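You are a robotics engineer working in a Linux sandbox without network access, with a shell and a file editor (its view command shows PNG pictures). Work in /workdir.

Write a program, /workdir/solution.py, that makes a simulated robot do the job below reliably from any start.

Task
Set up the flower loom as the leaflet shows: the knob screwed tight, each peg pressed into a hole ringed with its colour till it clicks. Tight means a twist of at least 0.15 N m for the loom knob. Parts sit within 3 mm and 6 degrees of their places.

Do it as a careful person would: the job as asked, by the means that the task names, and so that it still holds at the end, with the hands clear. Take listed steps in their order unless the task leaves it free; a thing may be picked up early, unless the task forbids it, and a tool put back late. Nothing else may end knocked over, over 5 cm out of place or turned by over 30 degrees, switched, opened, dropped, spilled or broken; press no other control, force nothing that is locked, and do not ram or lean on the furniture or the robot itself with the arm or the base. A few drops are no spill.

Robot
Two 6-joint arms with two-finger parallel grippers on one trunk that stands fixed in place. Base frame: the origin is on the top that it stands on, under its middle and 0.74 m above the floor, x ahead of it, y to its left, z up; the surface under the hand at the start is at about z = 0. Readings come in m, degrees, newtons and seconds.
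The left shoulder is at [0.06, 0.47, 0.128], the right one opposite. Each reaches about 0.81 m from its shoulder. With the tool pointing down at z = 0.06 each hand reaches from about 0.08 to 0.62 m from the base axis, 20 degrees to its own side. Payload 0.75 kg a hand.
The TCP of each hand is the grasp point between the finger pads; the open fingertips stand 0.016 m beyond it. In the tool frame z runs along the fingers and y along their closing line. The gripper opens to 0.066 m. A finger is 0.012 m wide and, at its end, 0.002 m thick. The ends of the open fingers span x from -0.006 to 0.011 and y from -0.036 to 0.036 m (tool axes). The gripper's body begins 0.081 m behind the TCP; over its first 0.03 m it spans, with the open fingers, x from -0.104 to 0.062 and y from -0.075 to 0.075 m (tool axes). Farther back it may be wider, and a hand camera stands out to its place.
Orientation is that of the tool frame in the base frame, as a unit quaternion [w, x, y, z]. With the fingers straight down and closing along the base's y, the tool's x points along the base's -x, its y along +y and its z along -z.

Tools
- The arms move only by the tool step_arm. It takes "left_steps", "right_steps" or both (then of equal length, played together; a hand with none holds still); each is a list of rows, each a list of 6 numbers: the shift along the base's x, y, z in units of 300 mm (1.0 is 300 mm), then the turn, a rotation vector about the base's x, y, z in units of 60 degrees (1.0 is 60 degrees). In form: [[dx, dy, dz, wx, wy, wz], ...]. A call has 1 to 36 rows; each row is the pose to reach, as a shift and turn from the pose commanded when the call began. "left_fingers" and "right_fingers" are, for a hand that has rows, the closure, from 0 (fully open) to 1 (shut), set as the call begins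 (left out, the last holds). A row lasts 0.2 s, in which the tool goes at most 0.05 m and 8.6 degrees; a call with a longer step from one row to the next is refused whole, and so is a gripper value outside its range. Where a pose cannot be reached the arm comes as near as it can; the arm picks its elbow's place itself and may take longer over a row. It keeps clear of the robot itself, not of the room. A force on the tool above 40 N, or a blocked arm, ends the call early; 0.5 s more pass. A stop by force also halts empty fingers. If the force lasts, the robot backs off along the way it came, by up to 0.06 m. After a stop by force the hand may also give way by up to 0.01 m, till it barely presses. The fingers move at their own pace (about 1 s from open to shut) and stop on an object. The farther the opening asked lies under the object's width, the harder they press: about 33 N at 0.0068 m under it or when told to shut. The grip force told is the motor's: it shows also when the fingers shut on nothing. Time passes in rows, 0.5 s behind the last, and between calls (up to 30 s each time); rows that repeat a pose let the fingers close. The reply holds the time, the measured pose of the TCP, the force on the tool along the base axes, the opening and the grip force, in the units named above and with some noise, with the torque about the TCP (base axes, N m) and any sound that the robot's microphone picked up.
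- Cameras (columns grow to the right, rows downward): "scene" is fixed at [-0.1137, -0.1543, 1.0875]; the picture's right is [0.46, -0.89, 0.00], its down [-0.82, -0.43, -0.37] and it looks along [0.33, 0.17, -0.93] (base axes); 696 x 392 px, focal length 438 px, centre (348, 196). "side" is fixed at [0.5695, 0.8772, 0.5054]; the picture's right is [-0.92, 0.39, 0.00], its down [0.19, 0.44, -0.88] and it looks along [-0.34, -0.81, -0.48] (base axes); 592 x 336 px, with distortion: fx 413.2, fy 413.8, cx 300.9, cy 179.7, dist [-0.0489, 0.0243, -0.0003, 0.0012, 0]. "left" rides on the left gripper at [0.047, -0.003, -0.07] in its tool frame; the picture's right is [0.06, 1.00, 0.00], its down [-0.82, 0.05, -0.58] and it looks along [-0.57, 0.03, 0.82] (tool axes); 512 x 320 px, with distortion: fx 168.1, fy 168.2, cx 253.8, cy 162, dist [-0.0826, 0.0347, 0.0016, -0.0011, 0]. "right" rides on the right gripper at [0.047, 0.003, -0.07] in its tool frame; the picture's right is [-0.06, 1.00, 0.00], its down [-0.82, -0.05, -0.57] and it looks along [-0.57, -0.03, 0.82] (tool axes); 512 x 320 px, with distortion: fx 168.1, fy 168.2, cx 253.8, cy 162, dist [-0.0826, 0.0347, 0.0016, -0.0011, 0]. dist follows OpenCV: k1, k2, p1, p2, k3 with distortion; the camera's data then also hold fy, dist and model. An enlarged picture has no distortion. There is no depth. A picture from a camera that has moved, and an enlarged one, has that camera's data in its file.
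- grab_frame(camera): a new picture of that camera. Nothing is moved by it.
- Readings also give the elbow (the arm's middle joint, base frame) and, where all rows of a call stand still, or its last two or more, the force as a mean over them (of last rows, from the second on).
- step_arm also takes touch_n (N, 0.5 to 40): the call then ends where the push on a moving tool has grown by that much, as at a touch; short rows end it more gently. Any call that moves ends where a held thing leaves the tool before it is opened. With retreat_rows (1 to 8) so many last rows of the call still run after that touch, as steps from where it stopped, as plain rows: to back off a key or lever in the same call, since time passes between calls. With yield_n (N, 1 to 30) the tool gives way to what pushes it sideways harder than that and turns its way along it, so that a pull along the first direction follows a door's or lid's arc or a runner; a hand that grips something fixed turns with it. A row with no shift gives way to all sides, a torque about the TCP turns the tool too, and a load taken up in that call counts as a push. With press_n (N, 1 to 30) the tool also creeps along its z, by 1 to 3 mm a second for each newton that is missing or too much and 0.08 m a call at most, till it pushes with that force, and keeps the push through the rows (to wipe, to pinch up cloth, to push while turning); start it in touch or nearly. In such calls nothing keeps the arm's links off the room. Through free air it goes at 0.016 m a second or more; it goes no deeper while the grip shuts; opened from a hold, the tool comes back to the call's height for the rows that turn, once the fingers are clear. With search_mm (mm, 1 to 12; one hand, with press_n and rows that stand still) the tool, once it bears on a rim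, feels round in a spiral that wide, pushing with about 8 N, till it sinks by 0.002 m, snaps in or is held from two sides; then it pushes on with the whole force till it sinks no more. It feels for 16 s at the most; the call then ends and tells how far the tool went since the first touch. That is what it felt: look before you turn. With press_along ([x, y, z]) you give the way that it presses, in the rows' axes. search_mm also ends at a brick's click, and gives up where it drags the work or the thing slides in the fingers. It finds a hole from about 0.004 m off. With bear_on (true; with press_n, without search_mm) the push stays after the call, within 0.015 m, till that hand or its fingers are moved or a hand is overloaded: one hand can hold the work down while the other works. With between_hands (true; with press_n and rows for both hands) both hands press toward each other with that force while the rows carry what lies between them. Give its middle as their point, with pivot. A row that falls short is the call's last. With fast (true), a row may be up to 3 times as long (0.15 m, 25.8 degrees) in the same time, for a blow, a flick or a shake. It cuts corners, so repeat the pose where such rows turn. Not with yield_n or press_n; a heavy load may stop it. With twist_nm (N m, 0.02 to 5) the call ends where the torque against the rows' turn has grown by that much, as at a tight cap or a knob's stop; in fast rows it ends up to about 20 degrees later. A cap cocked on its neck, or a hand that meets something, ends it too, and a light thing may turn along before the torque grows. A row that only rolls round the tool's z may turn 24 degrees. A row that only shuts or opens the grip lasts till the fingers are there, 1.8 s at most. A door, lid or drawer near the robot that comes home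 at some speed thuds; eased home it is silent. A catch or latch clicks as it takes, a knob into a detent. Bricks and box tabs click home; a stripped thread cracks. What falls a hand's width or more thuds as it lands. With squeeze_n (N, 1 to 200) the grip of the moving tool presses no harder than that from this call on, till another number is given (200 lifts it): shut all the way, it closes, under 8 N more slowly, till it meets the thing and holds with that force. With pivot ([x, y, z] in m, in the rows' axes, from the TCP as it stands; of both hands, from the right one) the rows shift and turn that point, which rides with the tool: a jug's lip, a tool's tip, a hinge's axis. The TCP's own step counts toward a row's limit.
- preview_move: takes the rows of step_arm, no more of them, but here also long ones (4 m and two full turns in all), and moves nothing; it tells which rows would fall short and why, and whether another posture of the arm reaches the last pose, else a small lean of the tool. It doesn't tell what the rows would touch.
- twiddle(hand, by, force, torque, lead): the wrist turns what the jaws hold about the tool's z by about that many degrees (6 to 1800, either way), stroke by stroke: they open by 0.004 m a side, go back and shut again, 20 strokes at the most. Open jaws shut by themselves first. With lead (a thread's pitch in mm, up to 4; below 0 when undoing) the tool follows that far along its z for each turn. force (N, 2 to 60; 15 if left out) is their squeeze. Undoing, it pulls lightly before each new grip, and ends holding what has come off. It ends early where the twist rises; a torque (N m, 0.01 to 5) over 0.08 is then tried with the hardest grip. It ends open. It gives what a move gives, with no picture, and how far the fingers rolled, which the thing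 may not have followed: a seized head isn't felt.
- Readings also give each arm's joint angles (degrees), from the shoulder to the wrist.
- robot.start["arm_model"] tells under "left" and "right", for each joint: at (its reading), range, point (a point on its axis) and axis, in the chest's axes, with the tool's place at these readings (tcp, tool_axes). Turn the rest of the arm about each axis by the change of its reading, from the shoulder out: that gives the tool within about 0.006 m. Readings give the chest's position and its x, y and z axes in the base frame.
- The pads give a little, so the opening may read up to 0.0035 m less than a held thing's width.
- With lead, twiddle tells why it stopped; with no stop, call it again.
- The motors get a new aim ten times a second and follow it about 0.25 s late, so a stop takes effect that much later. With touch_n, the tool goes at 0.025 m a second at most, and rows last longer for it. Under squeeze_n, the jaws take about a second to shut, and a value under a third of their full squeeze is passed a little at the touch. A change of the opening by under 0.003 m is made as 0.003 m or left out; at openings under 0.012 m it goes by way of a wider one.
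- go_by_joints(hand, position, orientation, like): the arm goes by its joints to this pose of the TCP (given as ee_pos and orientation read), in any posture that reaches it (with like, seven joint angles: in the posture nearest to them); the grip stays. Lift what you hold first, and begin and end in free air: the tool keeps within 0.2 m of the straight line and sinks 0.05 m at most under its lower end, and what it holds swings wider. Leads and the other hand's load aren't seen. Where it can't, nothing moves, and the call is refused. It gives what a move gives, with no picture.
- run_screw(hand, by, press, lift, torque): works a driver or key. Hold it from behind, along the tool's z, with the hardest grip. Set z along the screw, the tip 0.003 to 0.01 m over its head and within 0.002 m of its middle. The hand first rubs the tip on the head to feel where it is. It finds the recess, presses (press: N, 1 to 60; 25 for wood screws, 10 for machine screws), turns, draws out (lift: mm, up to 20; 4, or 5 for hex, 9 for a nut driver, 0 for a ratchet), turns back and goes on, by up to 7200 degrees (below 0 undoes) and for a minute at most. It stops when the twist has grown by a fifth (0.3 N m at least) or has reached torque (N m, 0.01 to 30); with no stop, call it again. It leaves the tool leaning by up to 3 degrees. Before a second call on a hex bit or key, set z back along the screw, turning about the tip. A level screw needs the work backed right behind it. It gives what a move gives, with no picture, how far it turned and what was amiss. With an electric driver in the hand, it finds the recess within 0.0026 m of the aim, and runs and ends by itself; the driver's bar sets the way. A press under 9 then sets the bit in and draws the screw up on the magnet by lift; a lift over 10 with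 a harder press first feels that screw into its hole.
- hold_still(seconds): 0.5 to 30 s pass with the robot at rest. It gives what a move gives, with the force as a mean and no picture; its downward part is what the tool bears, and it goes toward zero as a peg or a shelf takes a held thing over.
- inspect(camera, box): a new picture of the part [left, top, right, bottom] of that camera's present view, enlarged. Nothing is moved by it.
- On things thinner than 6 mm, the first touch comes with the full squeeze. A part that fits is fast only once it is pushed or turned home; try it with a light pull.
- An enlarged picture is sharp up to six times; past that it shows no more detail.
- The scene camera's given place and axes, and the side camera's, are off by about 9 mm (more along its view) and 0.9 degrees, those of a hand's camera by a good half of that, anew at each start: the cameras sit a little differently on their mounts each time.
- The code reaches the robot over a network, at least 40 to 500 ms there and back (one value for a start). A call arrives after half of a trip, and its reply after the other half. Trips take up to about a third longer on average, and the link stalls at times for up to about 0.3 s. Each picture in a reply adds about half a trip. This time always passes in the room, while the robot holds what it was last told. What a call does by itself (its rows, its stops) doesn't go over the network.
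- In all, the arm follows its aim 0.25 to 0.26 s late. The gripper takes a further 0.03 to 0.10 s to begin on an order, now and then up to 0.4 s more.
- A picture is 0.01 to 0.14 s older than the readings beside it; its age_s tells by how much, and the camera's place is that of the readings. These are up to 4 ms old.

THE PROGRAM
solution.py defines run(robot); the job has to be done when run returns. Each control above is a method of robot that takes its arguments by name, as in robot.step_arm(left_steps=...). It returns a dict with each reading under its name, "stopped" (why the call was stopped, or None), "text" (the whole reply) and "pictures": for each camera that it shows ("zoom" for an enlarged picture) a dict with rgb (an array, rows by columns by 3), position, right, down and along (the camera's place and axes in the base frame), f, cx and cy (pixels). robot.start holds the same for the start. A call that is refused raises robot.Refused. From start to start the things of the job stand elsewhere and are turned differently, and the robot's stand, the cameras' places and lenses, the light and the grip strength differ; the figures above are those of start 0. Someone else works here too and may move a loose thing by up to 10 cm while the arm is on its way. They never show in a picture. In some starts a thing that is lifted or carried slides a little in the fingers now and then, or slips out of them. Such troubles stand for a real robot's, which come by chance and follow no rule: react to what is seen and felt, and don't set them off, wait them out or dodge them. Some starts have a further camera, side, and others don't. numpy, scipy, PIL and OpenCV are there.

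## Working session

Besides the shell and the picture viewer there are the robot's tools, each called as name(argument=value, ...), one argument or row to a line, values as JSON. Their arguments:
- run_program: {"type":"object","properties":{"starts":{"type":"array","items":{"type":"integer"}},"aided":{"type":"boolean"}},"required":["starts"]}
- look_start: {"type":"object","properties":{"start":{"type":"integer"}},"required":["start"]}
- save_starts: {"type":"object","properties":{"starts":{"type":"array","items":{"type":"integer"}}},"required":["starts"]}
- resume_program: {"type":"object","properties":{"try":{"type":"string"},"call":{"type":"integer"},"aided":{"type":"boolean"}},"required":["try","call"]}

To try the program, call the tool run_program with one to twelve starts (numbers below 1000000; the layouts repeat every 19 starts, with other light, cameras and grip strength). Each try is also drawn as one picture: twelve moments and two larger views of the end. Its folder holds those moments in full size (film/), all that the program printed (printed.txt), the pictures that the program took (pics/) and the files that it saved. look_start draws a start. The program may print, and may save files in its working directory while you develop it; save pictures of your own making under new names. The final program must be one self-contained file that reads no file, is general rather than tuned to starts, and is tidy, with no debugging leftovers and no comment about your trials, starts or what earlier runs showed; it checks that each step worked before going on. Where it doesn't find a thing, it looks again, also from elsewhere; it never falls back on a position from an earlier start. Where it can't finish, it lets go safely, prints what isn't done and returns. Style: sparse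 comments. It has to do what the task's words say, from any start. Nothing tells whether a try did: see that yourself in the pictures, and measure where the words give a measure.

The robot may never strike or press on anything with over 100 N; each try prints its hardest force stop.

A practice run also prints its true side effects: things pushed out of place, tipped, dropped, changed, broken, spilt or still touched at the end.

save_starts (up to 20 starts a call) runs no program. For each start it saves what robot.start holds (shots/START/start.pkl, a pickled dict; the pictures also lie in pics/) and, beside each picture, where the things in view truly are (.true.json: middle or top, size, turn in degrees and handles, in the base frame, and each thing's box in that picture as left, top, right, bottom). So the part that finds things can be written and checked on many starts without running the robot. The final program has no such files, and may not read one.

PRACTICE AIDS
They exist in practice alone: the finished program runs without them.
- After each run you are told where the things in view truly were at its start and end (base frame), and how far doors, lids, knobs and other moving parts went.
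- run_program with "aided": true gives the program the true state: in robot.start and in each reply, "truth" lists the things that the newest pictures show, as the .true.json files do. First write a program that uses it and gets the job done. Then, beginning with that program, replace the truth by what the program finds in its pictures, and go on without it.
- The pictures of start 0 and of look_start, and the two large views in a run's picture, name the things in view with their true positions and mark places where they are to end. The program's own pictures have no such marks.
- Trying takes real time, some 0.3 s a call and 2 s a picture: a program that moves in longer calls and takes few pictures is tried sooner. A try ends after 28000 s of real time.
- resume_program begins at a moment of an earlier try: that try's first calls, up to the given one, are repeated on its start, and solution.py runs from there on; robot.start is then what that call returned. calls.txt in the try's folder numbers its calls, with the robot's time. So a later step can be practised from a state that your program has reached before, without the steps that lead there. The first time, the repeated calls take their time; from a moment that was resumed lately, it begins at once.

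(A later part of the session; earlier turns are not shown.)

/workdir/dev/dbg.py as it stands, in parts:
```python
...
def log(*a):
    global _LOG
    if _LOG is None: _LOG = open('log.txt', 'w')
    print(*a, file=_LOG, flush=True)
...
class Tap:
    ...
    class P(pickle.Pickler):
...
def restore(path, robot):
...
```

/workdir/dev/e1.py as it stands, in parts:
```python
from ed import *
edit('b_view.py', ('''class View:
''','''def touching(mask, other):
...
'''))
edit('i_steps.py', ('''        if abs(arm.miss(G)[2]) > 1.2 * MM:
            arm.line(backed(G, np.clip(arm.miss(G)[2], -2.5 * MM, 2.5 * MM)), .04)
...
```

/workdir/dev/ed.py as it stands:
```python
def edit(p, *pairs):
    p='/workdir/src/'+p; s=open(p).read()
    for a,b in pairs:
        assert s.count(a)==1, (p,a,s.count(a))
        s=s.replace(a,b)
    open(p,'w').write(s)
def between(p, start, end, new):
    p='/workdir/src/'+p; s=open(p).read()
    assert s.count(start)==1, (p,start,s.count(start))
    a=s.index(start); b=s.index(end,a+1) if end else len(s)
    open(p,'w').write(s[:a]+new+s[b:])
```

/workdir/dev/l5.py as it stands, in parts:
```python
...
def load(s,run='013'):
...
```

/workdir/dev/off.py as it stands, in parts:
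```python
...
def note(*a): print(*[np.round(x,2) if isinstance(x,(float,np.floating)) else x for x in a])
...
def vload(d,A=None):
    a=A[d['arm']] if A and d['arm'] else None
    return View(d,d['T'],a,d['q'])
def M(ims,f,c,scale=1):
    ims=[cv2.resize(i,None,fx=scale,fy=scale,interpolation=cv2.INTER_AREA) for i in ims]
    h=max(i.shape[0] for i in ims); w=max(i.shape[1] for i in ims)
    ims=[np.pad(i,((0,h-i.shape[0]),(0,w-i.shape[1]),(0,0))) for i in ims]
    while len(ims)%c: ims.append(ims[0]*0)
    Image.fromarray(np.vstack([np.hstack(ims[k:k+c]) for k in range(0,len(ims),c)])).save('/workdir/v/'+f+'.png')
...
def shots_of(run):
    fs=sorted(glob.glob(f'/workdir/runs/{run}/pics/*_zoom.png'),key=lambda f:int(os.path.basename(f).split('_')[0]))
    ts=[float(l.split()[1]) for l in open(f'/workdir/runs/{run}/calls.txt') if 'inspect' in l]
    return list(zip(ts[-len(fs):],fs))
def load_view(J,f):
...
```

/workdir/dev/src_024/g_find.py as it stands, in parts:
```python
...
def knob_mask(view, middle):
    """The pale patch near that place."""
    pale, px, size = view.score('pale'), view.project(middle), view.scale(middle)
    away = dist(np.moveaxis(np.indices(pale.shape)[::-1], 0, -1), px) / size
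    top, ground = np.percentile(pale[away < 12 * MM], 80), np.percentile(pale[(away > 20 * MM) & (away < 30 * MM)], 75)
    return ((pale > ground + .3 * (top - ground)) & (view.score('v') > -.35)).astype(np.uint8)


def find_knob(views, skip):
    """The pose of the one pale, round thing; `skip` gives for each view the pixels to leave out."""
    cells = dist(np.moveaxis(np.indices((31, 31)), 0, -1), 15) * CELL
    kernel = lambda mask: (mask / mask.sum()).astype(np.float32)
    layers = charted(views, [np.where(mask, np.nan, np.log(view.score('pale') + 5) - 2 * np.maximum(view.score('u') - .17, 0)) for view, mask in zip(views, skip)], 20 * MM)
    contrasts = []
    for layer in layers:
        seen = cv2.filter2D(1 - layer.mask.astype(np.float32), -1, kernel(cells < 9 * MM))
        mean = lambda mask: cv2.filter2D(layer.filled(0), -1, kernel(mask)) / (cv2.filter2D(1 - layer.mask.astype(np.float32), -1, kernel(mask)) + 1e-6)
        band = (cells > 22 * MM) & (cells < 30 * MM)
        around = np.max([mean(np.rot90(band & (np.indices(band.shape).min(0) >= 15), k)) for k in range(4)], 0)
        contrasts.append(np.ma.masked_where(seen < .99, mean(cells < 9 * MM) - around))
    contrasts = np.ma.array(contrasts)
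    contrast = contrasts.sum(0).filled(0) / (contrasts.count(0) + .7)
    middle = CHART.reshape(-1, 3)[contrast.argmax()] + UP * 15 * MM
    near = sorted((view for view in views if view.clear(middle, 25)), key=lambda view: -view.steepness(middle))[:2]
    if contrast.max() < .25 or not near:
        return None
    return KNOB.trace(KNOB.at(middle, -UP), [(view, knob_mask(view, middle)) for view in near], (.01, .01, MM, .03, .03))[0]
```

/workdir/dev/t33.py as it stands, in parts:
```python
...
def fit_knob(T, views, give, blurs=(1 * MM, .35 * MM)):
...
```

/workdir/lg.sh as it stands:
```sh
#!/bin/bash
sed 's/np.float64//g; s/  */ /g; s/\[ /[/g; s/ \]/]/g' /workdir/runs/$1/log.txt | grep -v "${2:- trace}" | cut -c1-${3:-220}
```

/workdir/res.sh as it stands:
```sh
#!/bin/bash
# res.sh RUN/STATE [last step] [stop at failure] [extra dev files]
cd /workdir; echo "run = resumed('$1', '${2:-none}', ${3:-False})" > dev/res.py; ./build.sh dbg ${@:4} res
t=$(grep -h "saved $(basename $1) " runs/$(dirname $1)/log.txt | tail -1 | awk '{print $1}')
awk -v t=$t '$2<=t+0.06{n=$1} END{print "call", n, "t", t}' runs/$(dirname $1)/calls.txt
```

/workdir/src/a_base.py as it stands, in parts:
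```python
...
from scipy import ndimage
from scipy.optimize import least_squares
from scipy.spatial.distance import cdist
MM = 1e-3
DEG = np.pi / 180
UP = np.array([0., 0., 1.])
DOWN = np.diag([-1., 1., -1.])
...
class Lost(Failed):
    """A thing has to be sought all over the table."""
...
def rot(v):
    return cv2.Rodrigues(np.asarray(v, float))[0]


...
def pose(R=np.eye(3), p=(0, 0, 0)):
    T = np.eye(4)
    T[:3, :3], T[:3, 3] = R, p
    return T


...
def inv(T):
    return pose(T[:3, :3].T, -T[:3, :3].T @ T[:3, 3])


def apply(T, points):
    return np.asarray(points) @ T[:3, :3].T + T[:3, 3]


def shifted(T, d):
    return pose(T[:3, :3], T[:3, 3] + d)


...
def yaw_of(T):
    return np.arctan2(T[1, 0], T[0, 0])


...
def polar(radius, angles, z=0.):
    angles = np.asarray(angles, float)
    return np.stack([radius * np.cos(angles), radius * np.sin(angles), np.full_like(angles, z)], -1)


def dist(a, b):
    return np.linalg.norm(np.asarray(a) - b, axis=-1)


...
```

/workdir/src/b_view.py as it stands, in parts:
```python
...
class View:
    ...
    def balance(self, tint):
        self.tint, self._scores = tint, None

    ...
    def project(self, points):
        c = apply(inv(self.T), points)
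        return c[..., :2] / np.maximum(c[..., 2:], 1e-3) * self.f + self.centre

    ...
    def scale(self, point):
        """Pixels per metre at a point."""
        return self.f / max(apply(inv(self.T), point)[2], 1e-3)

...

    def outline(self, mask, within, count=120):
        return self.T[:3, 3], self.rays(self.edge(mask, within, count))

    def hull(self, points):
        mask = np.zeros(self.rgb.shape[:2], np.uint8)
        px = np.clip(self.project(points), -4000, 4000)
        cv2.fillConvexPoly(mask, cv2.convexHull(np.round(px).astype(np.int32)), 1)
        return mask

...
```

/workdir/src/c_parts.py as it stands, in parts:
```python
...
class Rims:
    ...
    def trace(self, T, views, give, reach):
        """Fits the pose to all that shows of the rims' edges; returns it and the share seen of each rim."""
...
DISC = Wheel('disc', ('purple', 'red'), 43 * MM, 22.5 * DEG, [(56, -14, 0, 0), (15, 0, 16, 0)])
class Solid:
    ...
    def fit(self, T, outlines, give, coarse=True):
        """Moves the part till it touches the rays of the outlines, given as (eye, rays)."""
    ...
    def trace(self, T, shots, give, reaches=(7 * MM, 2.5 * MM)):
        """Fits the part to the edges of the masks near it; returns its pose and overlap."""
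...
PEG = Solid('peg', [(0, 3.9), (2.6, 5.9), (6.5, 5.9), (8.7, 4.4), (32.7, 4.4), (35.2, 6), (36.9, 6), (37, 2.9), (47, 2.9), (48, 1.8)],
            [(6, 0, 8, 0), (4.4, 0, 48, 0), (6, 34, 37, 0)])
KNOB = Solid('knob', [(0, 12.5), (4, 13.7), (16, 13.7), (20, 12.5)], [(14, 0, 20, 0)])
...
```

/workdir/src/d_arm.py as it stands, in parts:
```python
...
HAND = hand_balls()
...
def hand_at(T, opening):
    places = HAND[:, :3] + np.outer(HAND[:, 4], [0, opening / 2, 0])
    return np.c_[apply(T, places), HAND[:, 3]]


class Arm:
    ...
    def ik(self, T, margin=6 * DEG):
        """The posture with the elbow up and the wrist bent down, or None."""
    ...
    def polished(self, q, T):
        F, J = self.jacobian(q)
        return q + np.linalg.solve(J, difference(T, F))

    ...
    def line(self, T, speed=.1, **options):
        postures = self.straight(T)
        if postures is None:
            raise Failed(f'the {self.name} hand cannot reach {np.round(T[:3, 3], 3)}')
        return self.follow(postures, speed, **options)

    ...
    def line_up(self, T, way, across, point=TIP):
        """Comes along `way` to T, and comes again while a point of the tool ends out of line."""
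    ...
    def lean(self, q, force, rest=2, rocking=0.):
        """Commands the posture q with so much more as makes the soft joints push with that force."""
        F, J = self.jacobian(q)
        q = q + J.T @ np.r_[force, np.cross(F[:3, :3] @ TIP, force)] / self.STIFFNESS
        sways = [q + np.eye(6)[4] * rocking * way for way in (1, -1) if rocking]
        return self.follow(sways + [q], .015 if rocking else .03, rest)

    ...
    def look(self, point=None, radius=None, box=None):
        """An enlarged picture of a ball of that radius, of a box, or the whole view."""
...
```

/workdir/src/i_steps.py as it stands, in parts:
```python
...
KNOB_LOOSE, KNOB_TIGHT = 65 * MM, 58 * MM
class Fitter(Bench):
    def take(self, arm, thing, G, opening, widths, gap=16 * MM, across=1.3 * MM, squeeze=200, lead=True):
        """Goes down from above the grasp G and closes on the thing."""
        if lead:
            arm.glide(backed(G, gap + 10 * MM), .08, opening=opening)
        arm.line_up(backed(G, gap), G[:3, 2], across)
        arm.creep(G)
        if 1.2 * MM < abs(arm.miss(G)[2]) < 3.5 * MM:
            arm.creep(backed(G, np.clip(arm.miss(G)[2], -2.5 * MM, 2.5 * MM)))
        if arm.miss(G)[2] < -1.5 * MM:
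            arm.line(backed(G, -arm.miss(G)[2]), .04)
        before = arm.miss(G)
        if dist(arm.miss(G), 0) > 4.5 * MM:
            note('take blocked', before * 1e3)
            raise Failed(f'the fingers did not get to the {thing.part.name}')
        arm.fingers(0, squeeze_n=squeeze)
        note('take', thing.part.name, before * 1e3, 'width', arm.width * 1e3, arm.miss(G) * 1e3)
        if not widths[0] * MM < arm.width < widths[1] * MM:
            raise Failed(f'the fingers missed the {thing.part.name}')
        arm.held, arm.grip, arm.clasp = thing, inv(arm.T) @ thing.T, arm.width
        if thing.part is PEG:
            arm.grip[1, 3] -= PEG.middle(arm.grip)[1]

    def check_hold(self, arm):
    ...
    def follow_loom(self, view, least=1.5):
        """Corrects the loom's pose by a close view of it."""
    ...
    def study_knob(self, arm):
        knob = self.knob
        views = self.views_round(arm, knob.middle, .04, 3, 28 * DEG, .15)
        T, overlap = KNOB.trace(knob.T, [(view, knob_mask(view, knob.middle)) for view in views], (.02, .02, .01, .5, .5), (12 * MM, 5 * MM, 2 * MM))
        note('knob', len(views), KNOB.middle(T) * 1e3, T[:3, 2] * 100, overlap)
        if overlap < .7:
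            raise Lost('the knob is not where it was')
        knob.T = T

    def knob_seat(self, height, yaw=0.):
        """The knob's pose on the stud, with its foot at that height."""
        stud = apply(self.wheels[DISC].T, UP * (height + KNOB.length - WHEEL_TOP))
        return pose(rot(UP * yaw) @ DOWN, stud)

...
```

View /workdir/v/a.png

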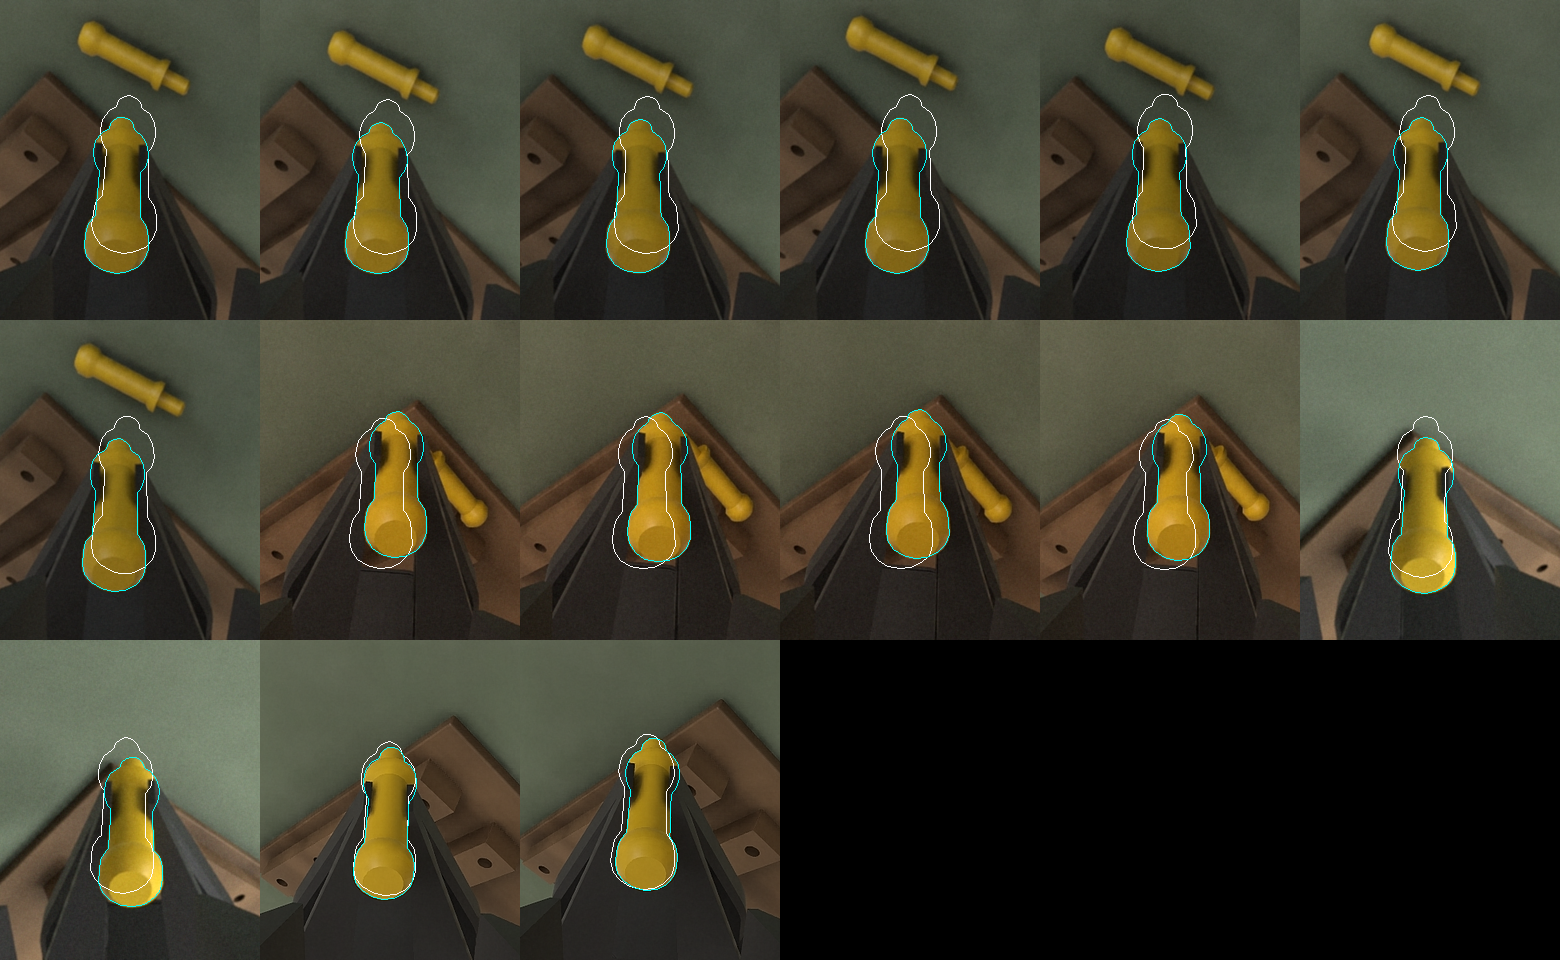

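```bash
cd /workdir && for s in 0 2 9 5; do ./lg.sh 038_start$s | grep -A9 -m1 "STEP put on the knob" ; done; cat dev/x_k3.py; ls runs | tail -12; cat runs/038_start0/printed.txt | tail -20 | cut -c1-400
```

```text
 271.0 STEP put on the knob
 275.6 studied ring [304.1 4.9 43.6] 0.73 -17.74
 275.6 studied disc [304.3 5.3 43.6] 0.64 4.79
 285.6 knob 3 [455.5 -322.5 14.6] [1.1 4. -99.9] 0.86
 296.1 take knob [0.5 0.3 0.2] width 27.0 [0.7 0.4 0.6]
 305.3 follow [0.5 0.3 -0.1 -0.4 -0. 0.]
 311.1 set_on -3.0 [0.6 0.3 2.7] [-3.1 -4.9 9.1] 
 315.4 saved knob call 192
 315.4 STEP screw the knob tight
 323.0 follow [-2.1 -0.1 -1.3 -0.4 -0.1 1.3]
 286.0 STEP put on the knob
 291.4 studied ring [315.1 -23.6 40.] 0.47 -71.14
 291.4 studied disc [315.4 -23.6 40.1] 0.41 41.24
 303.2 knob 3 [335.6 -341.2 15.1] [-1.4 -1.1 -100.] 0.8
 314.9 take knob [-0.4 0.2 -0.9] width 26.9 [-0.4 -0.2 -0.7]
 324.3 follow [0.3 0. 0.1 0.3 0.1 0.]
 331.1 set_on -3.0 [0.3 2. 0.9] [3.2 6.9 11.8] 
 335.7 saved knob call 183
 335.7 STEP screw the knob tight
 340.9 follow [-0.8 0.2 -0.1 -0.1 -0.2 -0.]
 274.5 STEP put on the knob
 279.4 studied ring [331.5 17.5 42.7] 0.11 -38.28
 279.4 studied disc [331.8 17.6 42.8] 0.2 74.22
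 291.1 knob 3 [311.8 -389.5 15.3] [26.6 8.9 -96.] 0.79
 304.6 take knob [-0.6 1. 0.9] width 26.7 [-0.8 -0.2 1.2]
 315.0 follow [0.3 -0.2 -0.2 -0. -0. 0.]
 318.4 set_on -3.0 [-1.6 0.3 1.6] [2.7 6.1 3.2] 
 322.6 saved knob call 188
 322.6 STEP screw the knob tight
 330.3 follow [-0.5 1.9 -3.5 0. -0.2 0.7]
 312.1 STEP put on the knob
 319.7 studied ring [344.1 -8.7 41.5] 0.24 -28.85
 319.7 studied disc [344. -9.1 41.8] 0.24 83.16
 331.4 knob 3 [415. -402.4 14.3] [3.9 42.1 -90.6] 0.88
 344.8 take knob [-0. 0.5 -0.6] width 26.9 [0.3 0. 0.1]
 355.7 follow [0.2 -0. -0.1 0.1 0.1 0.]
 359.9 set_on -3.0 [-0. 0.1 0.3] [6. 9.2 12.4] 
 364.9 saved knob call 181
 364.9 STEP screw the knob tight
 370.2 follow [-0.2 0.2 -0.1 -0. -0. -0.]
_play = Arm.play
def _logged(self, aims, opening=None, **o):
    r = _play(self, aims, opening, **o)
    if _W and (self.held is _W[0].knob or _W[1:]):
        J = _W[0]
        if (self.T @ self.grip)[2, 3] < .1 or _W[1:]:
            _W[1:] = [1]
            tr = self.robot.grab_frame(camera='scene').get('truth', [])
            k = [np.array(t['centre']) for t in tr if 'knob' in t['name']]; d = [np.array(t['centre']) for t in tr if 'disc' in t['name']]
            note('   play', (apply(self.T @ self.grip, UP * .02) - apply(J.knob_seat(KNOB_LOOSE), UP * .02)) * 1e3, 'w', self.width * 1e3, 'true', (k[0] - d[0] - [0, 0, .032]) * 1e3 if k and d else None, self.force)
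    return r
Arm.play = _logged
_W = []
_sk = Fitter.set_knob
def _set(self):
    _W[:] = [self]; _sk(self); _W[:] = []
Fitter.set_knob = _set
033_start3
034_start3
035_start3
036_start3
037_start3
038_start0
038_start1
038_start2
038_start4
038_start5
038_start9
039_start2
Could not screw the knob tight this time: the knob is not on the stud.
Could not put on the knob this time: the knob is not where it was.
Could not put on the knob this time: the knob is not where it was.
Could not put on the knob this time: the knob is not where it was.
Could not put on the knob this time: the knob is not where it was.
Could not put on the knob this time: the knob is not where it was.
Not done: put on the knob; screw the knob tight; press in purple peg 1; press in purple peg 2; press in purple peg 3; press in purple peg 4; press in red peg 1; press in red peg 2; press in red peg 3; press in red peg 4; press in teal peg 1; press in teal peg 2; press in teal peg 3; press in teal peg 4; press in yellow peg 1; press in yellow peg 2; press in yellow peg 3; press in yellow peg 4; che
```

```bash
cd /workdir && ./lg.sh 039_start2; ls runs/038_start0 runs/038_start0/film; cd dev; cat > t38.py <<'E'
from off import *
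ims=[]
for run,ts in (('038_start0',(305.3,323)),('038_start2',(324.3,340.9)),('038_start9',(315,330.3)),('038_start5',(355.7,370.2))):
    S=shots_of(run)
    for t in ts:
        k=np.argmin([abs(s-t) for s,_ in S]); ims.append(np.array(Image.open(S[k][1]).convert('RGB')))
M(ims,'a',2,1.2)
E
python3 t38.py
```

```text
 0.0 STEP put on the knob
 291.1 studied ring [315.2 -23.6 40.] 0.57 -71.15
 291.1 studied disc [315.5 -23.6 40.2] 0.7 41.23
 302.9 knob 3 [335.8 -341. 15.] [2.3 1.6 -100.] 0.81
 317.8 take knob [-1. 0.8 -0.1] width 26.9 [-0.9 1.2 0.9]
 320.1 play [21.2 -317.1 -7.4] w 26.9 true [22. -316. -8.] [0.5 0.8 -5.9]
 325.2 play [0.8 -0.1 39.2] w 26.9 true [0. 0. 40.] [-7.5 -14.5 -3.7]
 327.6 play [-0.1 -0.9 19.6] w 26.9 true [-1. -1. 20.] [0.9 -0.3 2.8]
 327.6 follow [0.3 -0.2 -0.1 0.4 0.1 0.]
 330.0 play [0.2 0. 9.5] w 26.9 true [-1. 0. 10.] [1.2 1.9 3.8]
 332.1 play [0.4 0.6 -0.9] w 26.9 true [0. 0. 0.] [3.7 5.8 10.7]
 332.1 set_on -3.0 [0.4 0.6 -0.9] [3.7 5.8 10.7] 
 333.7 play [0.4 0.6 -0.9] w 26.9 true [0. 0. 1.] [-8.2 -14.1 -1.7]
 335.7 play [0.2 1.1 -0.8] w 41.8 true [0. 0. 1.] [-3.6 -6.5 0.6]
 337.9 play [0.1 1.9 37.9] w 41.8 true [0. 0. 1.] [0.6 0.6 -5.2]
 337.9 saved knob call 35
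runs/038_start0:
calls.txt
disc.pkl
film
film.png
knob.pkl
log.txt
look_round_130.pkl
look_round_403.pkl
look_round_502.pkl
look_round_596.pkl
look_round_692.pkl
look_round_791.pkl
pics
printed.txt
ring.pkl
solution.py

runs/038_start0/film:
00_0s.png
01_25s.png
02_63s.png
03_91s.png
04_119s.png
05_179s.png
06_254s.png
07_315s.png
08_401s.png
09_500s.png
10_696s.png
11_818s.png
```

View /workdir/v/a.png

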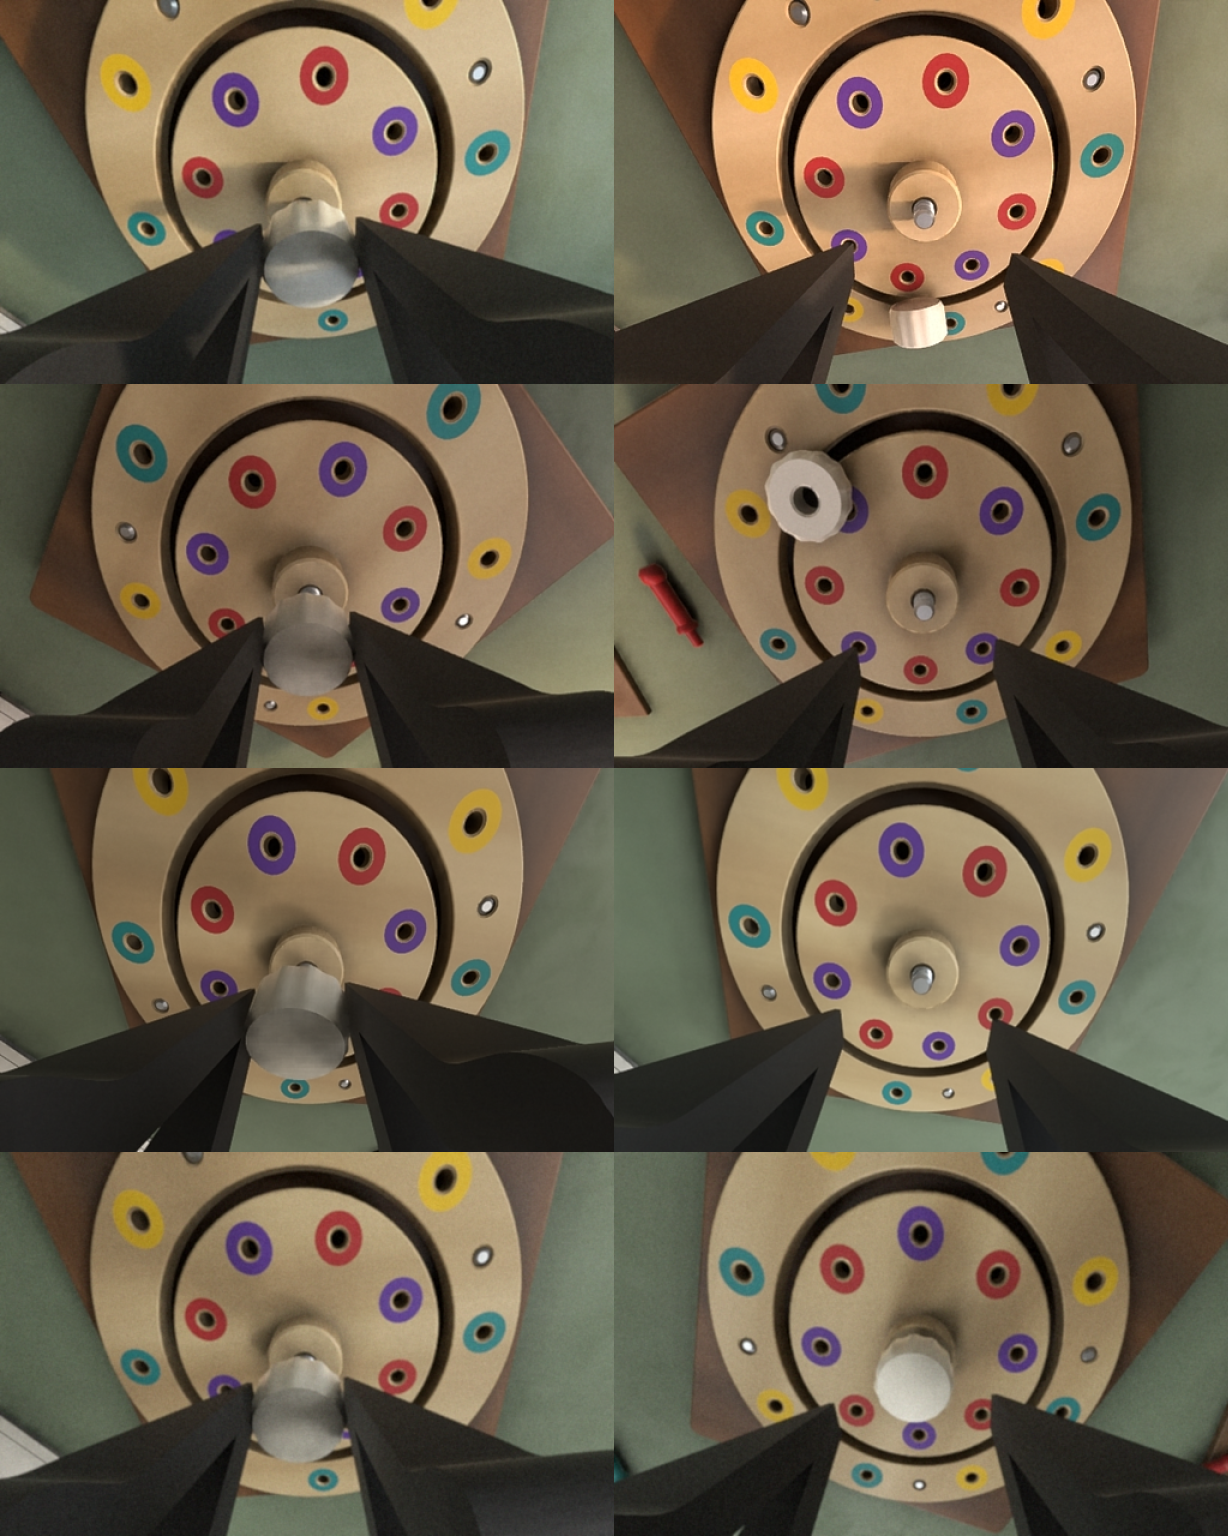

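```bash
cd /workdir/dev && cat > e2.py <<'E'
from ed import *
edit('a_base.py', ('from scipy.optimize import least_squares','from scipy.optimize import least_squares, minimize'))
edit('b_view.py', ('''    def outline(self, mask, within, count=120):
''','''    def slopes(self, blur):
        """How the logarithm of each colour changes to the right and downward."""
        smooth = np.log(cv2.GaussianBlur(self.rgb.astype(np.float32), (0, 0), blur) + 8)
        return [cv2.Sobel(smooth, cv2.CV_32F, *way) * np.float32(blur / 3.2) * (1 - self.hidden[..., None]) for way in ((1, 0), (0, 1))]

    def outline(self, mask, within, count=120):
'''))
edit('g_find.py', ('''def find_knob(views, skip):
''','''def fit_knob(T, views, give, blurs=(MM, .35 * MM)):
    """Moves the knob till its two rims lie on the sharpest edges; returns its pose and their sharpness."""
    around, end = np.tile(polar(1, np.arange(40) * np.pi / 20), (2, 1)), np.repeat([0, 1], 40)
    points = around * (12.5 + .4 * end[:, None]) * MM + np.outer(end, UP) * KNOB.length
    middle, scales = KNOB.middle(T), np.repeat([MM, .08], [3, 2])

    def posed(x):
        R = T[:3, :3] @ rot([x[3], x[4], 0])
        return pose(R, middle + T[:3, :3] @ x[:3] - R[:, 2] * KNOB.length / 2)

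    def sharpness(P):
        total = 0
        for view, (rightward, downward) in zip(views, slopes):
            eye = apply(inv(P), view.T[:3, 3])
            weights = ((around @ eye > 13 * MM) | np.where(end, eye[2] > KNOB.length, eye[2] < 0)) * np.where(end == (eye[2] > 0), 1, .5)
            px = view.project(apply(P, points))
            along = view.project(apply(P, points + np.cross(UP, around) * MM)) - px
            along /= dist(along, 0)[:, None] + 1e-9
            at = lambda image: cv2.remap(image, np.float32(px[None]), None, cv2.INTER_CUBIC)[0]
            total += weights @ np.log1p(dist(at(rightward) * along[:, 1:] - at(downward) * along[:, :1], 0) / .06) / weights.sum()
        return total / len(views)

    x = np.zeros(5)
    for blur in blurs:
        slopes = [view.slopes(blur * view.scale(middle)) for view in views]
        x = minimize(lambda x: .02 * dist(x * scales / give, 0) ** 2 - sharpness(posed(x * scales)), x, method='Nelder-Mead',
                     options=dict(initial_simplex=x + np.eye(6, 5) * 1.5 * blur / MM, xatol=.05, fatol=1e-3)).x
    return posed(x * scales), sharpness(posed(x * scales))


def find_knob(views, skip):
'''))
edit('i_steps.py', ('''        if overlap < .7:
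            raise Lost('the knob is not where it was')
        knob.T = T
''','''        knob.T, sharpness = max((fit_knob(P, views, (.01, .01, .01, .7, .7)) for P in (T, KNOB.at(KNOB.middle(T), -UP))), key=lambda fit: fit[1])
        note('knob', knob.middle * 1e3, knob.T[:3, 2] * 100, sharpness)
        if overlap < .6:
            raise Lost('the knob is not where it was')
'''),('''        if thing.part is PEG:
            arm.grip[1, 3] -= PEG.middle(arm.grip)[1]
''','''        if thing.part in (PEG, KNOB):
            arm.grip[1, 3] -= thing.part.middle(arm.grip)[1]
'''))
E
python3 e2.py; cat > t39.py <<'E'
from off import *
data=pickle.load(open('knobs.pkl','rb'))
for run,(T0,ds) in data.items():
    vs=[vload(d) for d in ds]
    for v,d in zip(vs,ds): v.hidden=d['hidden']; v.balance(d['tint'])
    T,ov=KNOB.trace(T0,[(v,knob_mask(v,KNOB.middle(T0))) for v in vs[:3]],(.02,.02,.01,.5,.5),(12*MM,5*MM,2*MM))
    F=[fit_knob(P,vs[:3],(.01,.01,.01,.7,.7)) for P in (T,KNOB.at(KNOB.middle(T),-UP))]
    print(run,KNOB.middle(T)*1e3,T[:3,2]*100,round(ov,2),*[f'| {KNOB.middle(P)*1e3} {P[:2,2]*100} {s:.2f}' for P,s in F])
E
python3 t39.py
cat > x_k4.py <<'E'
def _truth(J):
    tr = J.robot.grab_frame(camera='scene').get('truth', [])
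    k = [np.array(t['centre']) for t in tr if 'knob' in t['name']]; d = [np.array(t['centre']) for t in tr if 'disc' in t['name']]
    return (k[0] - d[0] - [0, 0, .032]) * 1e3 if k and d else None
def _set_on(self, arm, seat, entry, point, heights, **kw):
    for a in [(0,0),(1,0),(-1,0),(0,1),(0,-1),(2,0),(-2,0),(0,2),(0,-2),(3,0),(0,3),(-3,0),(0,0)]:
        aside = np.array([*a, 0]) * MM
        over = lambda height: shifted(seat, rot(UP * yaw_of(arm.T)) @ aside + UP * height) @ inv(arm.grip)
        at = lambda: rot(-UP * yaw_of(arm.T)) @ (apply(arm.T @ arm.grip, point) - apply(seat, point)) * 1e3
        arm.line_up(over(entry + 4 * MM), -UP, .7 * MM, apply(arm.grip, point))
        note('aside', a, at(), _truth(self))
        arm.line(over(1 * MM), .03)
        out = [at()]
        for f in (2, 4):
            T = over(max(out[-1][2] * MM - 3 * MM, 0))
            arm.lean(arm.polished(arm.ik(T, DEG), T), -f * UP, 3, .7 * DEG)
            out.append(at())
        note('    ', *out, _truth(self), arm.force, arm.width * 1e3, arm.heard)
        arm.look(self.wheels[DISC].middle + UP * .03, .04)
        arm.line(over(entry + 14 * MM), .06, rest=3)
        note('    up', at())
        self.follow_loom(arm.look(self.wheels[DISC].middle, DISC.radius + .02))
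        seat = self.knob_seat(KNOB_LOOSE, yaw_of(seat @ pose(DOWN)))
    raise SystemExit
Fitter.set_on = _set_on
E
cd ..; ./res.sh 038_start2/disc none True x_k4
```

```text
038_start0 [ 455.49 -322.48   14.6 ] [  1.14   4.4  -99.9 ] 0.86 | [ 455.54 -322.57   14.68] [-1.13  1.85] 2.24 | [ 455.55 -322.57   14.68] [-1.04  1.97] 2.24
038_start2 [ 335.63 -341.27   15.12] [ -3.36  -1.49 -99.93] 0.8 | [ 335.9  -341.25   15.3 ] [0.61 0.18] 2.33 | [ 335.81 -341.3    15.29] [-0.45 -0.25] 2.34
038_start9 [ 311.83 -389.54   15.4 ] [ 27.73   7.81 -95.76] 0.79 | [ 310.96 -389.76   14.86] [-0.41  0.39] 2.47 | [ 311.   -389.79   14.87] [-0.13  0.09] 2.47
038_start1 [ 233.27 -404.78   12.11] [ -1.14  33.36 -94.27] 0.87 | [ 233.44 -404.86   11.98] [-0.01 32.62] 2.25 | [ 233.4  -404.92   11.94] [-0.29 31.86] 2.25
038_start4 [ 306.37 -452.45   14.46] [  1.14  40.59 -91.39] 0.89 | [ 306.56 -452.6    14.15] [ 2.39 37.79] 2.14 | [ 306.55 -452.57   14.16] [ 2.27 37.8 ] 2.14
038_start5 [ 414.98 -402.4    14.3 ] [  3.65  41.36 -90.97] 0.88 | [ 415.03 -402.39   14.29] [ 2.2  44.33] 1.98 | [ 415.13 -402.64   14.04] [ 2.29 42.25] 1.99
032_start3 [ 302.18 -228.31   13.04] [ -0.28 -34.78 -93.76] 0.72 | [ 302.21 -228.06   12.91] [ -0.39 -32.78] 2.27 | [ 302.19 -228.05   12.86] [ -0.6  -32.84] 2.28
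032_start6 [ 461.56 -341.84   14.47] [  2.68   2.93 -99.92] 0.83 | [ 461.54 -341.96   14.53] [-0.42  0.95] 2.36 | [ 461.53 -341.97   14.51] [-0.44  1.05] 2.36
032_start7 [ 327.1  -424.13   12.48] [ -0.06  26.33 -96.47] 0.89 | [ 327.17 -424.15   12.52] [-0.5  28.87] 2.13 | [ 327.17 -424.14   12.48] [-0.54 28.91] 2.13
032_start8 [ 356.99 -481.7    15.37] [  3.06   5.1  -99.82] 0.83 | [ 357.   -481.77   15.41] [0.55 0.32] 2.27 | [ 357.02 -481.77   15.4 ] [0.49 0.16] 2.27
032_start1 [ 233.5  -405.21   12.02] [ -2.6   34.55 -93.8 ] 0.87 | [ 233.72 -405.35   11.75] [-0.36 32.11] 2.22 | [ 233.74 -405.36   11.73] [ 0.18 32.19] 2.22
032_start5 [ 414.71 -402.26   14.23] [  2.25  41.77 -90.83] 0.89 | [ 414.82 -402.48   14.01] [ 1.75 42.1 ] 2.00 | [ 414.81 -402.51   14.01] [ 1.85 41.92] 2.00
024_start0 [ 455.65 -322.6    14.49] [ -1.15   2.49 -99.96] 0.85 | [ 455.76 -322.7    14.59] [-1.57  1.28] 2.28 | [ 455.76 -322.69   14.6 ] [-1.65  1.68] 2.28
024_start2 [ 334.34 -339.98   15.06] [ -1.27  -1.47 -99.98] 0.81 | [ 334.5  -340.03   15.09] [-0.02 -0.12] 2.34 | [ 334.49 -340.02   15.09] [-0.01  0.02] 2.34
024_start3 [ 302.5  -228.24   13.08] [ -1.1  -34.43 -93.88] 0.72 | [ 302.62 -227.96   12.91] [  0.29 -32.53] 2.26 | [ 302.55 -227.98   12.88] [ -0.44 -32.9 ] 2.26
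024_start4 [ 306.48 -453.36   14.72] [  0.28  39.74 -91.77] 0.89 | [ 306.76 -453.14   14.5 ] [ 2.39 38.81] 2.08 | [ 306.73 -453.25   14.42] [ 1.95 37.75] 2.08
2290 solution.py
call 155 t 286.0
```

resume_program(
  try="038_start2",
  call=155,
  aided=true,
)

```text
start 2: the program ran to its end; ended at 540 s after 183 calls; force stops 0; side effects: flower loom knob is still touched; picture: runs/040_start2/film.png
truly, at the start (base frame, m): loom base middle [0.314, -0.023, 0.035], turned 109.0 degrees; loom ring middle [0.413, 0.27, 0.013], turned -90.0 degrees; loom disc middle [0.448, -0.255, 0.021], turned 125.0 degrees; loom knob middle [0.337, -0.34, 0.016], turned 47.0 degrees; loom peg middle [0.197, -0.293, 0.006], turned -166.0 degrees; loom peg middle [0.419, 0.41, 0.006], turned -81.0 degrees; loom peg middle [0.211, 0.257, 0.006], turned 177.0 degrees; loom peg middle [0.224, -0.439, 0.011], turned -112.0 degrees; loom peg middle [0.249, 0.213, 0.024], turned -89.0 degrees; loom peg middle [0.351, -0.4, 0.012], turned 48.0 degrees; loom peg middle [0.486, -0.422, 0.012], turned 48.0 degrees; loom peg middle [0.261, 0.254, 0.012], turned -171.0 degrees; loom peg middle [0.119, 0.16, 0.006], turned 90.0 degrees; loom peg middle [0.429, -0.452, 0.01], turned 31.0 degrees; loom peg middle [0.466, 0.157, 0.006], turned -178.0 degrees; loom peg middle [0.141, -0.305, 0.006], turned 106.0 degrees
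truly, at the end (base frame, m): loom base middle [0.303, -0.056, 0.155], turned 109.0 degrees; loom ring middle [0.303, -0.056, 0.155], turned -161.0 degrees; loom disc middle [0.303, -0.056, 0.163], turned -161.0 degrees; loom knob middle [0.303, -0.057, 0.195], turned 75.0 degrees; loom peg middle [0.197, -0.293, 0.006], turned -166.0 degrees; loom peg middle [0.419, 0.41, 0.006], turned -81.0 degrees; loom peg middle [0.211, 0.257, 0.006], turned 177.0 degrees; loom peg middle [0.249, 0.213, 0.024], turned -89.0 degrees; loom peg middle [0.351, -0.4, 0.012], turned 48.0 degrees; loom peg middle [0.486, -0.422, 0.012], turned 48.0 degrees; loom peg middle [0.261, 0.254, 0.012], turned -171.0 degrees; loom peg middle [0.119, 0.16, 0.006], turned 90.0 degrees; loom peg middle [0.429, -0.452, 0.01], turned 29.0 degrees; loom peg middle [0.466, 0.157, 0.006], turned -178.0 degrees; loom peg middle [0.141, -0.305, 0.006], turned 106.0 degrees; loom peg middle [0.324, -0.416, 0.012], turned -52.0 degrees
```

```bash
cd /workdir && ./lg.sh 040_start2 | head -40
```

```text
 0.0 STEP put on the knob
 291.0 studied ring [315.1 -23.6 40.] 0.57 -71.14
 291.0 studied disc [315.4 -23.6 40.3] 0.6 41.22
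 303.0 knob 3 [335.7 -341. 15.] [-0.6 -1.4 -100.] 0.81
 303.0 knob [335.8 -341.1 15.1] [-0. 0.6 -100.] 2.4
 316.0 take knob [0. -0.7 -0.9] width 26.9 [0.7 -0.7 0.2]
 325.4 follow [0.2 -0.1 0. 0.4 0.1 0.]
 333.0 aside (0, 0) [-0.7 0.2 10.1] [1. 0. 11.]
 339.8 [0.2 0.2 2.7] [0.5 -0.4 -0.3] [0.5 -0.3 -0.4] [-1. -1. 0.] [-1.3 -1.4 9.8] 26.9 
 342.7 up [0.2 0.6 18.2]
 342.7 follow [-1.2 -4.8 0.3 -0. -0. 0.]
 347.5 aside (1, 0) [0.4 -0.2 10.3] [0. -1. 11.]
 354.3 [0.2 -0.1 2.9] [0.8 -0.9 -0.7] [0.8 -0.9 -0.8] [0. -1. 0.] [5.6 11.8 11.1] 26.9 
 357.2 up [2. -1. 19.]
 357.2 follow [-2.8 -4.5 -0. 0. -0. -0.1]
 364.9 aside (-1, 0) [-1.2 0.3 9.1] [1. 0. 10.]
 371.7 [-1.8 0.4 4.2] [-2.5 0.5 3.1] [-1. -0.4 -0.6] [-1. 0. 1.] [-0.5 0. 7.8] 26.9 
 374.4 up [-1.6 0.3 16.6]
 374.4 follow [0.1 -0.4 -0. 0. -0. -0.]
 382.1 aside (0, 1) [-0.2 1.3 9.8] [1. -2. 12.]
 388.9 [-0.8 0.1 1.5] [-0.6 -0.2 -1.4] [-0.6 -0.3 -1.4] [0. 0. 0.] [1.4 3.5 7.2] 26.9 
 391.7 up [1. 0.1 16.3]
 391.7 follow [-2.3 -5.3 0.1 -0.1 -0. -0.1]
 402.2 aside (0, -1) [0.6 -2.1 9.1] [-2. -1. 11.]
 409.0 [0. -1.5 1.8] [-0.7 -0.6 -1.7] [-0.5 -0.6 -1.7] [0. 0. 0.] [-3.3 -5.3 3.1] 26.9 
 411.7 up [-0.2 -0.8 17.4]
 411.7 follow [-2.2 -4. 0.1 0.1 -0. -0.]
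 422.2 aside (2, 0) [1.5 0.1 6.7] [0. -2. 9.]
 429.0 [2.3 -0.5 2.6] [2.1 -0.5 2.5] [2.8 -0.6 2.5] [-2. -3. 5.] [-3. -7.4 8.6] 26.9 
 431.7 up [2.2 -0.8 18.4]
 431.7 follow [-0.1 0.2 -0.2 0. -0. -0.]
 436.7 aside (-2, 0) [-1.2 0.2 8.2] [1. 0. 10.]
 443.5 [-1.4 -0.3 1.3] [-0.2 -0.6 -1.5] [-0.1 -0.7 -1.5] [0. 0. 0.] [1.3 1.7 6.3] 26.9 
 446.2 up [2.6 -0.9 7.7]
 446.2 follow [-1.9 -3. 9.4 -0.2 0.1 0.3]
 454.3 aside (0, 2) [0.1 2.9 8.8] [0. -1. 0.]
 461.0 [0.2 3.1 3.6] [0.4 1. -0.7] [2.8 1.2 -2.8] [0. 0. 0.] [-0.7 -1.5 -6.6] 26.9 
 463.7 up [2.4 -0.4 16.7]
 463.7 follow [-1.1 -2.7 18.5 0.3 -0.1 -0.4]
 468.6 aside (0, -2) [-0.5 -2.1 12.6] [0. -1. 0.]
```

```bash
cd /workdir/dev && cat > t40.py <<'E'
from off import *
J=restore('/workdir/runs/038_start2/disc.pkl',None); S=shots_of('040_start2')
R=J.arms[1]
def lv(f,a):
    J2=copy.copy(J); J2.arms=[a]; return load_view(J2,f)
ims=[]
import builtins
for t,f in S:
    if not 320<t<447: continue
    v=lv(f,R); H=v.T@inv(R.mount)
    fingers = hand_at(H, 27*MM)[:, :3]
    for side in (1, -1): v.hidden |= v.hull(fingers[(HAND[:, 4] == side) & (HAND[:, 2] > -45 * MM)])
    note=lambda *a:0
    import off; off.note=note
    try: J.follow_loom(v,.5)
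    except Failed as e: print(e)
    D=J.wheels[DISC].T
    print(t,(apply(H,[0,0,.02])-D[:3,3]-[0,0,.023])*1e3,D[:3,3]*1e3)
    ims.append(v.rgb)
M(ims[1::2],'a',4,.75)
E
python3 t40.py
```

```text
325.6 [ 1.9  -2.22 19.59] [315.49 -23.81  40.12]
340.5 [-0.44 -0.82 -0.78] [315.9  -24.29  39.93]
342.9 [ 2.17  3.19 17.89] [314.27 -28.62  40.44]
355.0 [-0.51 -0.89 -0.74] [314.26 -29.13  40.16]
357.4 [ 1.37  2.43 18.87] [311.46 -33.07  40.39]
372.2 [ 0.18  0.32 -0.92] [311.68 -33.41  40.32]
374.6 [ 1.49  0.56 16.45] [311.57 -33.43  40.33]
389.5 [ 0.02  0.26 -1.84] [311.89 -34.04  40.43]
391.9 [ 2.18  3.34 16.07] [309.26 -38.7   40.43]
409.5 [ 0.04  0.09 -1.79] [309.25 -38.91  40.2 ]
411.9 [ 1.96  3.67 17.26] [307.07 -42.68  40.54]
429.5 [-1.64 -3.23  2.57] [307.19 -42.73  40.33]
431.9 [-1.4  -2.54 18.56] [307.02 -42.44  40.37]
444.0 [ 0.13  0.32 -1.99] [307.   -43.43  40.25]
446.4 [ 0.16  0.39 -1.92] [305.16 -45.43  49.89]
```

View /workdir/v/a.png

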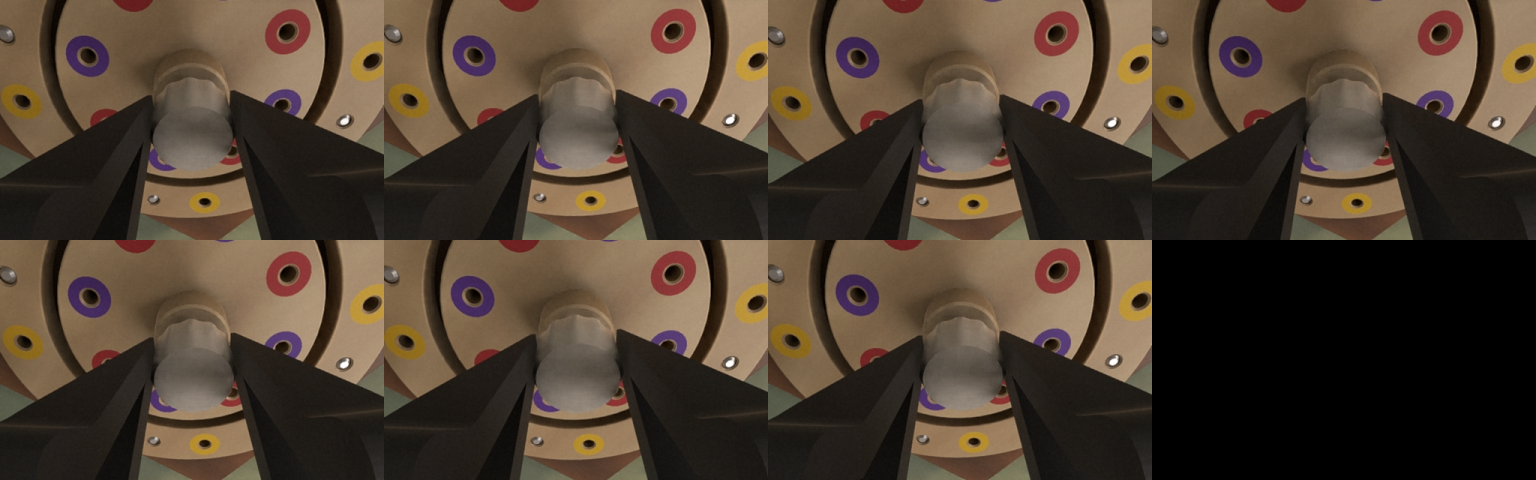

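```bash
cd /workdir/dev && cat t34.py
```

```text
from t33 import *
ims=[]; rng=np.random.default_rng(0)
for run in ['038_start0','038_start2','038_start9','038_start1','038_start4','038_start5','032_start3','032_start6','032_start7','032_start8','032_start1','032_start5']:
    J=restore(f'/workdir/runs/{run}/knob.pkl',None); a=J.arms[1]
    t0=times(run,'take knob')[0]
    t,f=[s for s in shots_of(run) if s[0]>t0][0]
    d=json.load(open(f[:-4]+'.json')); d['rgb']=np.array(Image.open(f).convert('RGB'))
    d['rgb']=cv2.resize(d['rgb'],None,fx=3,fy=3,interpolation=cv2.INTER_CUBIC); d['f']*=3; d['cx']=d['cx']*3+1; d['cy']=d['cy']*3+1
    v=View(d,a.mount); im=d['rgb'].copy()
    fingers=hand_at(np.eye(4),.027)[:,:3]
    for side in (1,-1): v.hidden|=v.hull(fingers[(HAND[:,4]==side)&(HAND[:,2]>-45*MM)])
    v.hidden=grown(v.hidden,2.5*MM*v.scale(np.zeros(3)))
    g=a.grip.copy(); g[1,3]-=KNOB.middle(g)[1]; out=[]
    for k in range(4):
        G=g if k==0 else KNOB.at(KNOB.middle(g)+rng.normal(size=3)*[2*MM,0,.7*MM],rot([0,rng.normal()*.1,0])@g[:3,2])
        G=pose(axes([1,0,0],G[:3,2]),G[:3,3])
        T,s=fit_knob(G,[v],(4*MM,.2*MM,1*MM,.01,.2)); out.append(f'{apply(T,UP*.02)[[0,2]]*1e3} {T[0,2]*100:.0f} {s:.2f}')
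        if k==0: T0=T
    print(run,apply(g,UP*.02)[[0,2]]*1e3,round(g[0,2]*100),'->',' | '.join(out))
    for r,z,c in((12.5,0,(255,0,0)),(12.9,20,(0,255,0))): draw(im,v,apply(T0,polar(r*MM,np.arange(36)*np.pi/18,z*MM)),c)
    x,y=v.project(KNOB.middle(a.grip)).astype(int); im=np.ascontiguousarray(np.pad(im,((300,300),(300,300),(0,0)))[y+100:y+500,x+110:x+490])
    cv2.putText(im,run,(5,15),0,.5,(255,255,0)); ims.append(im)
M(ims,'a',4,.7)
```

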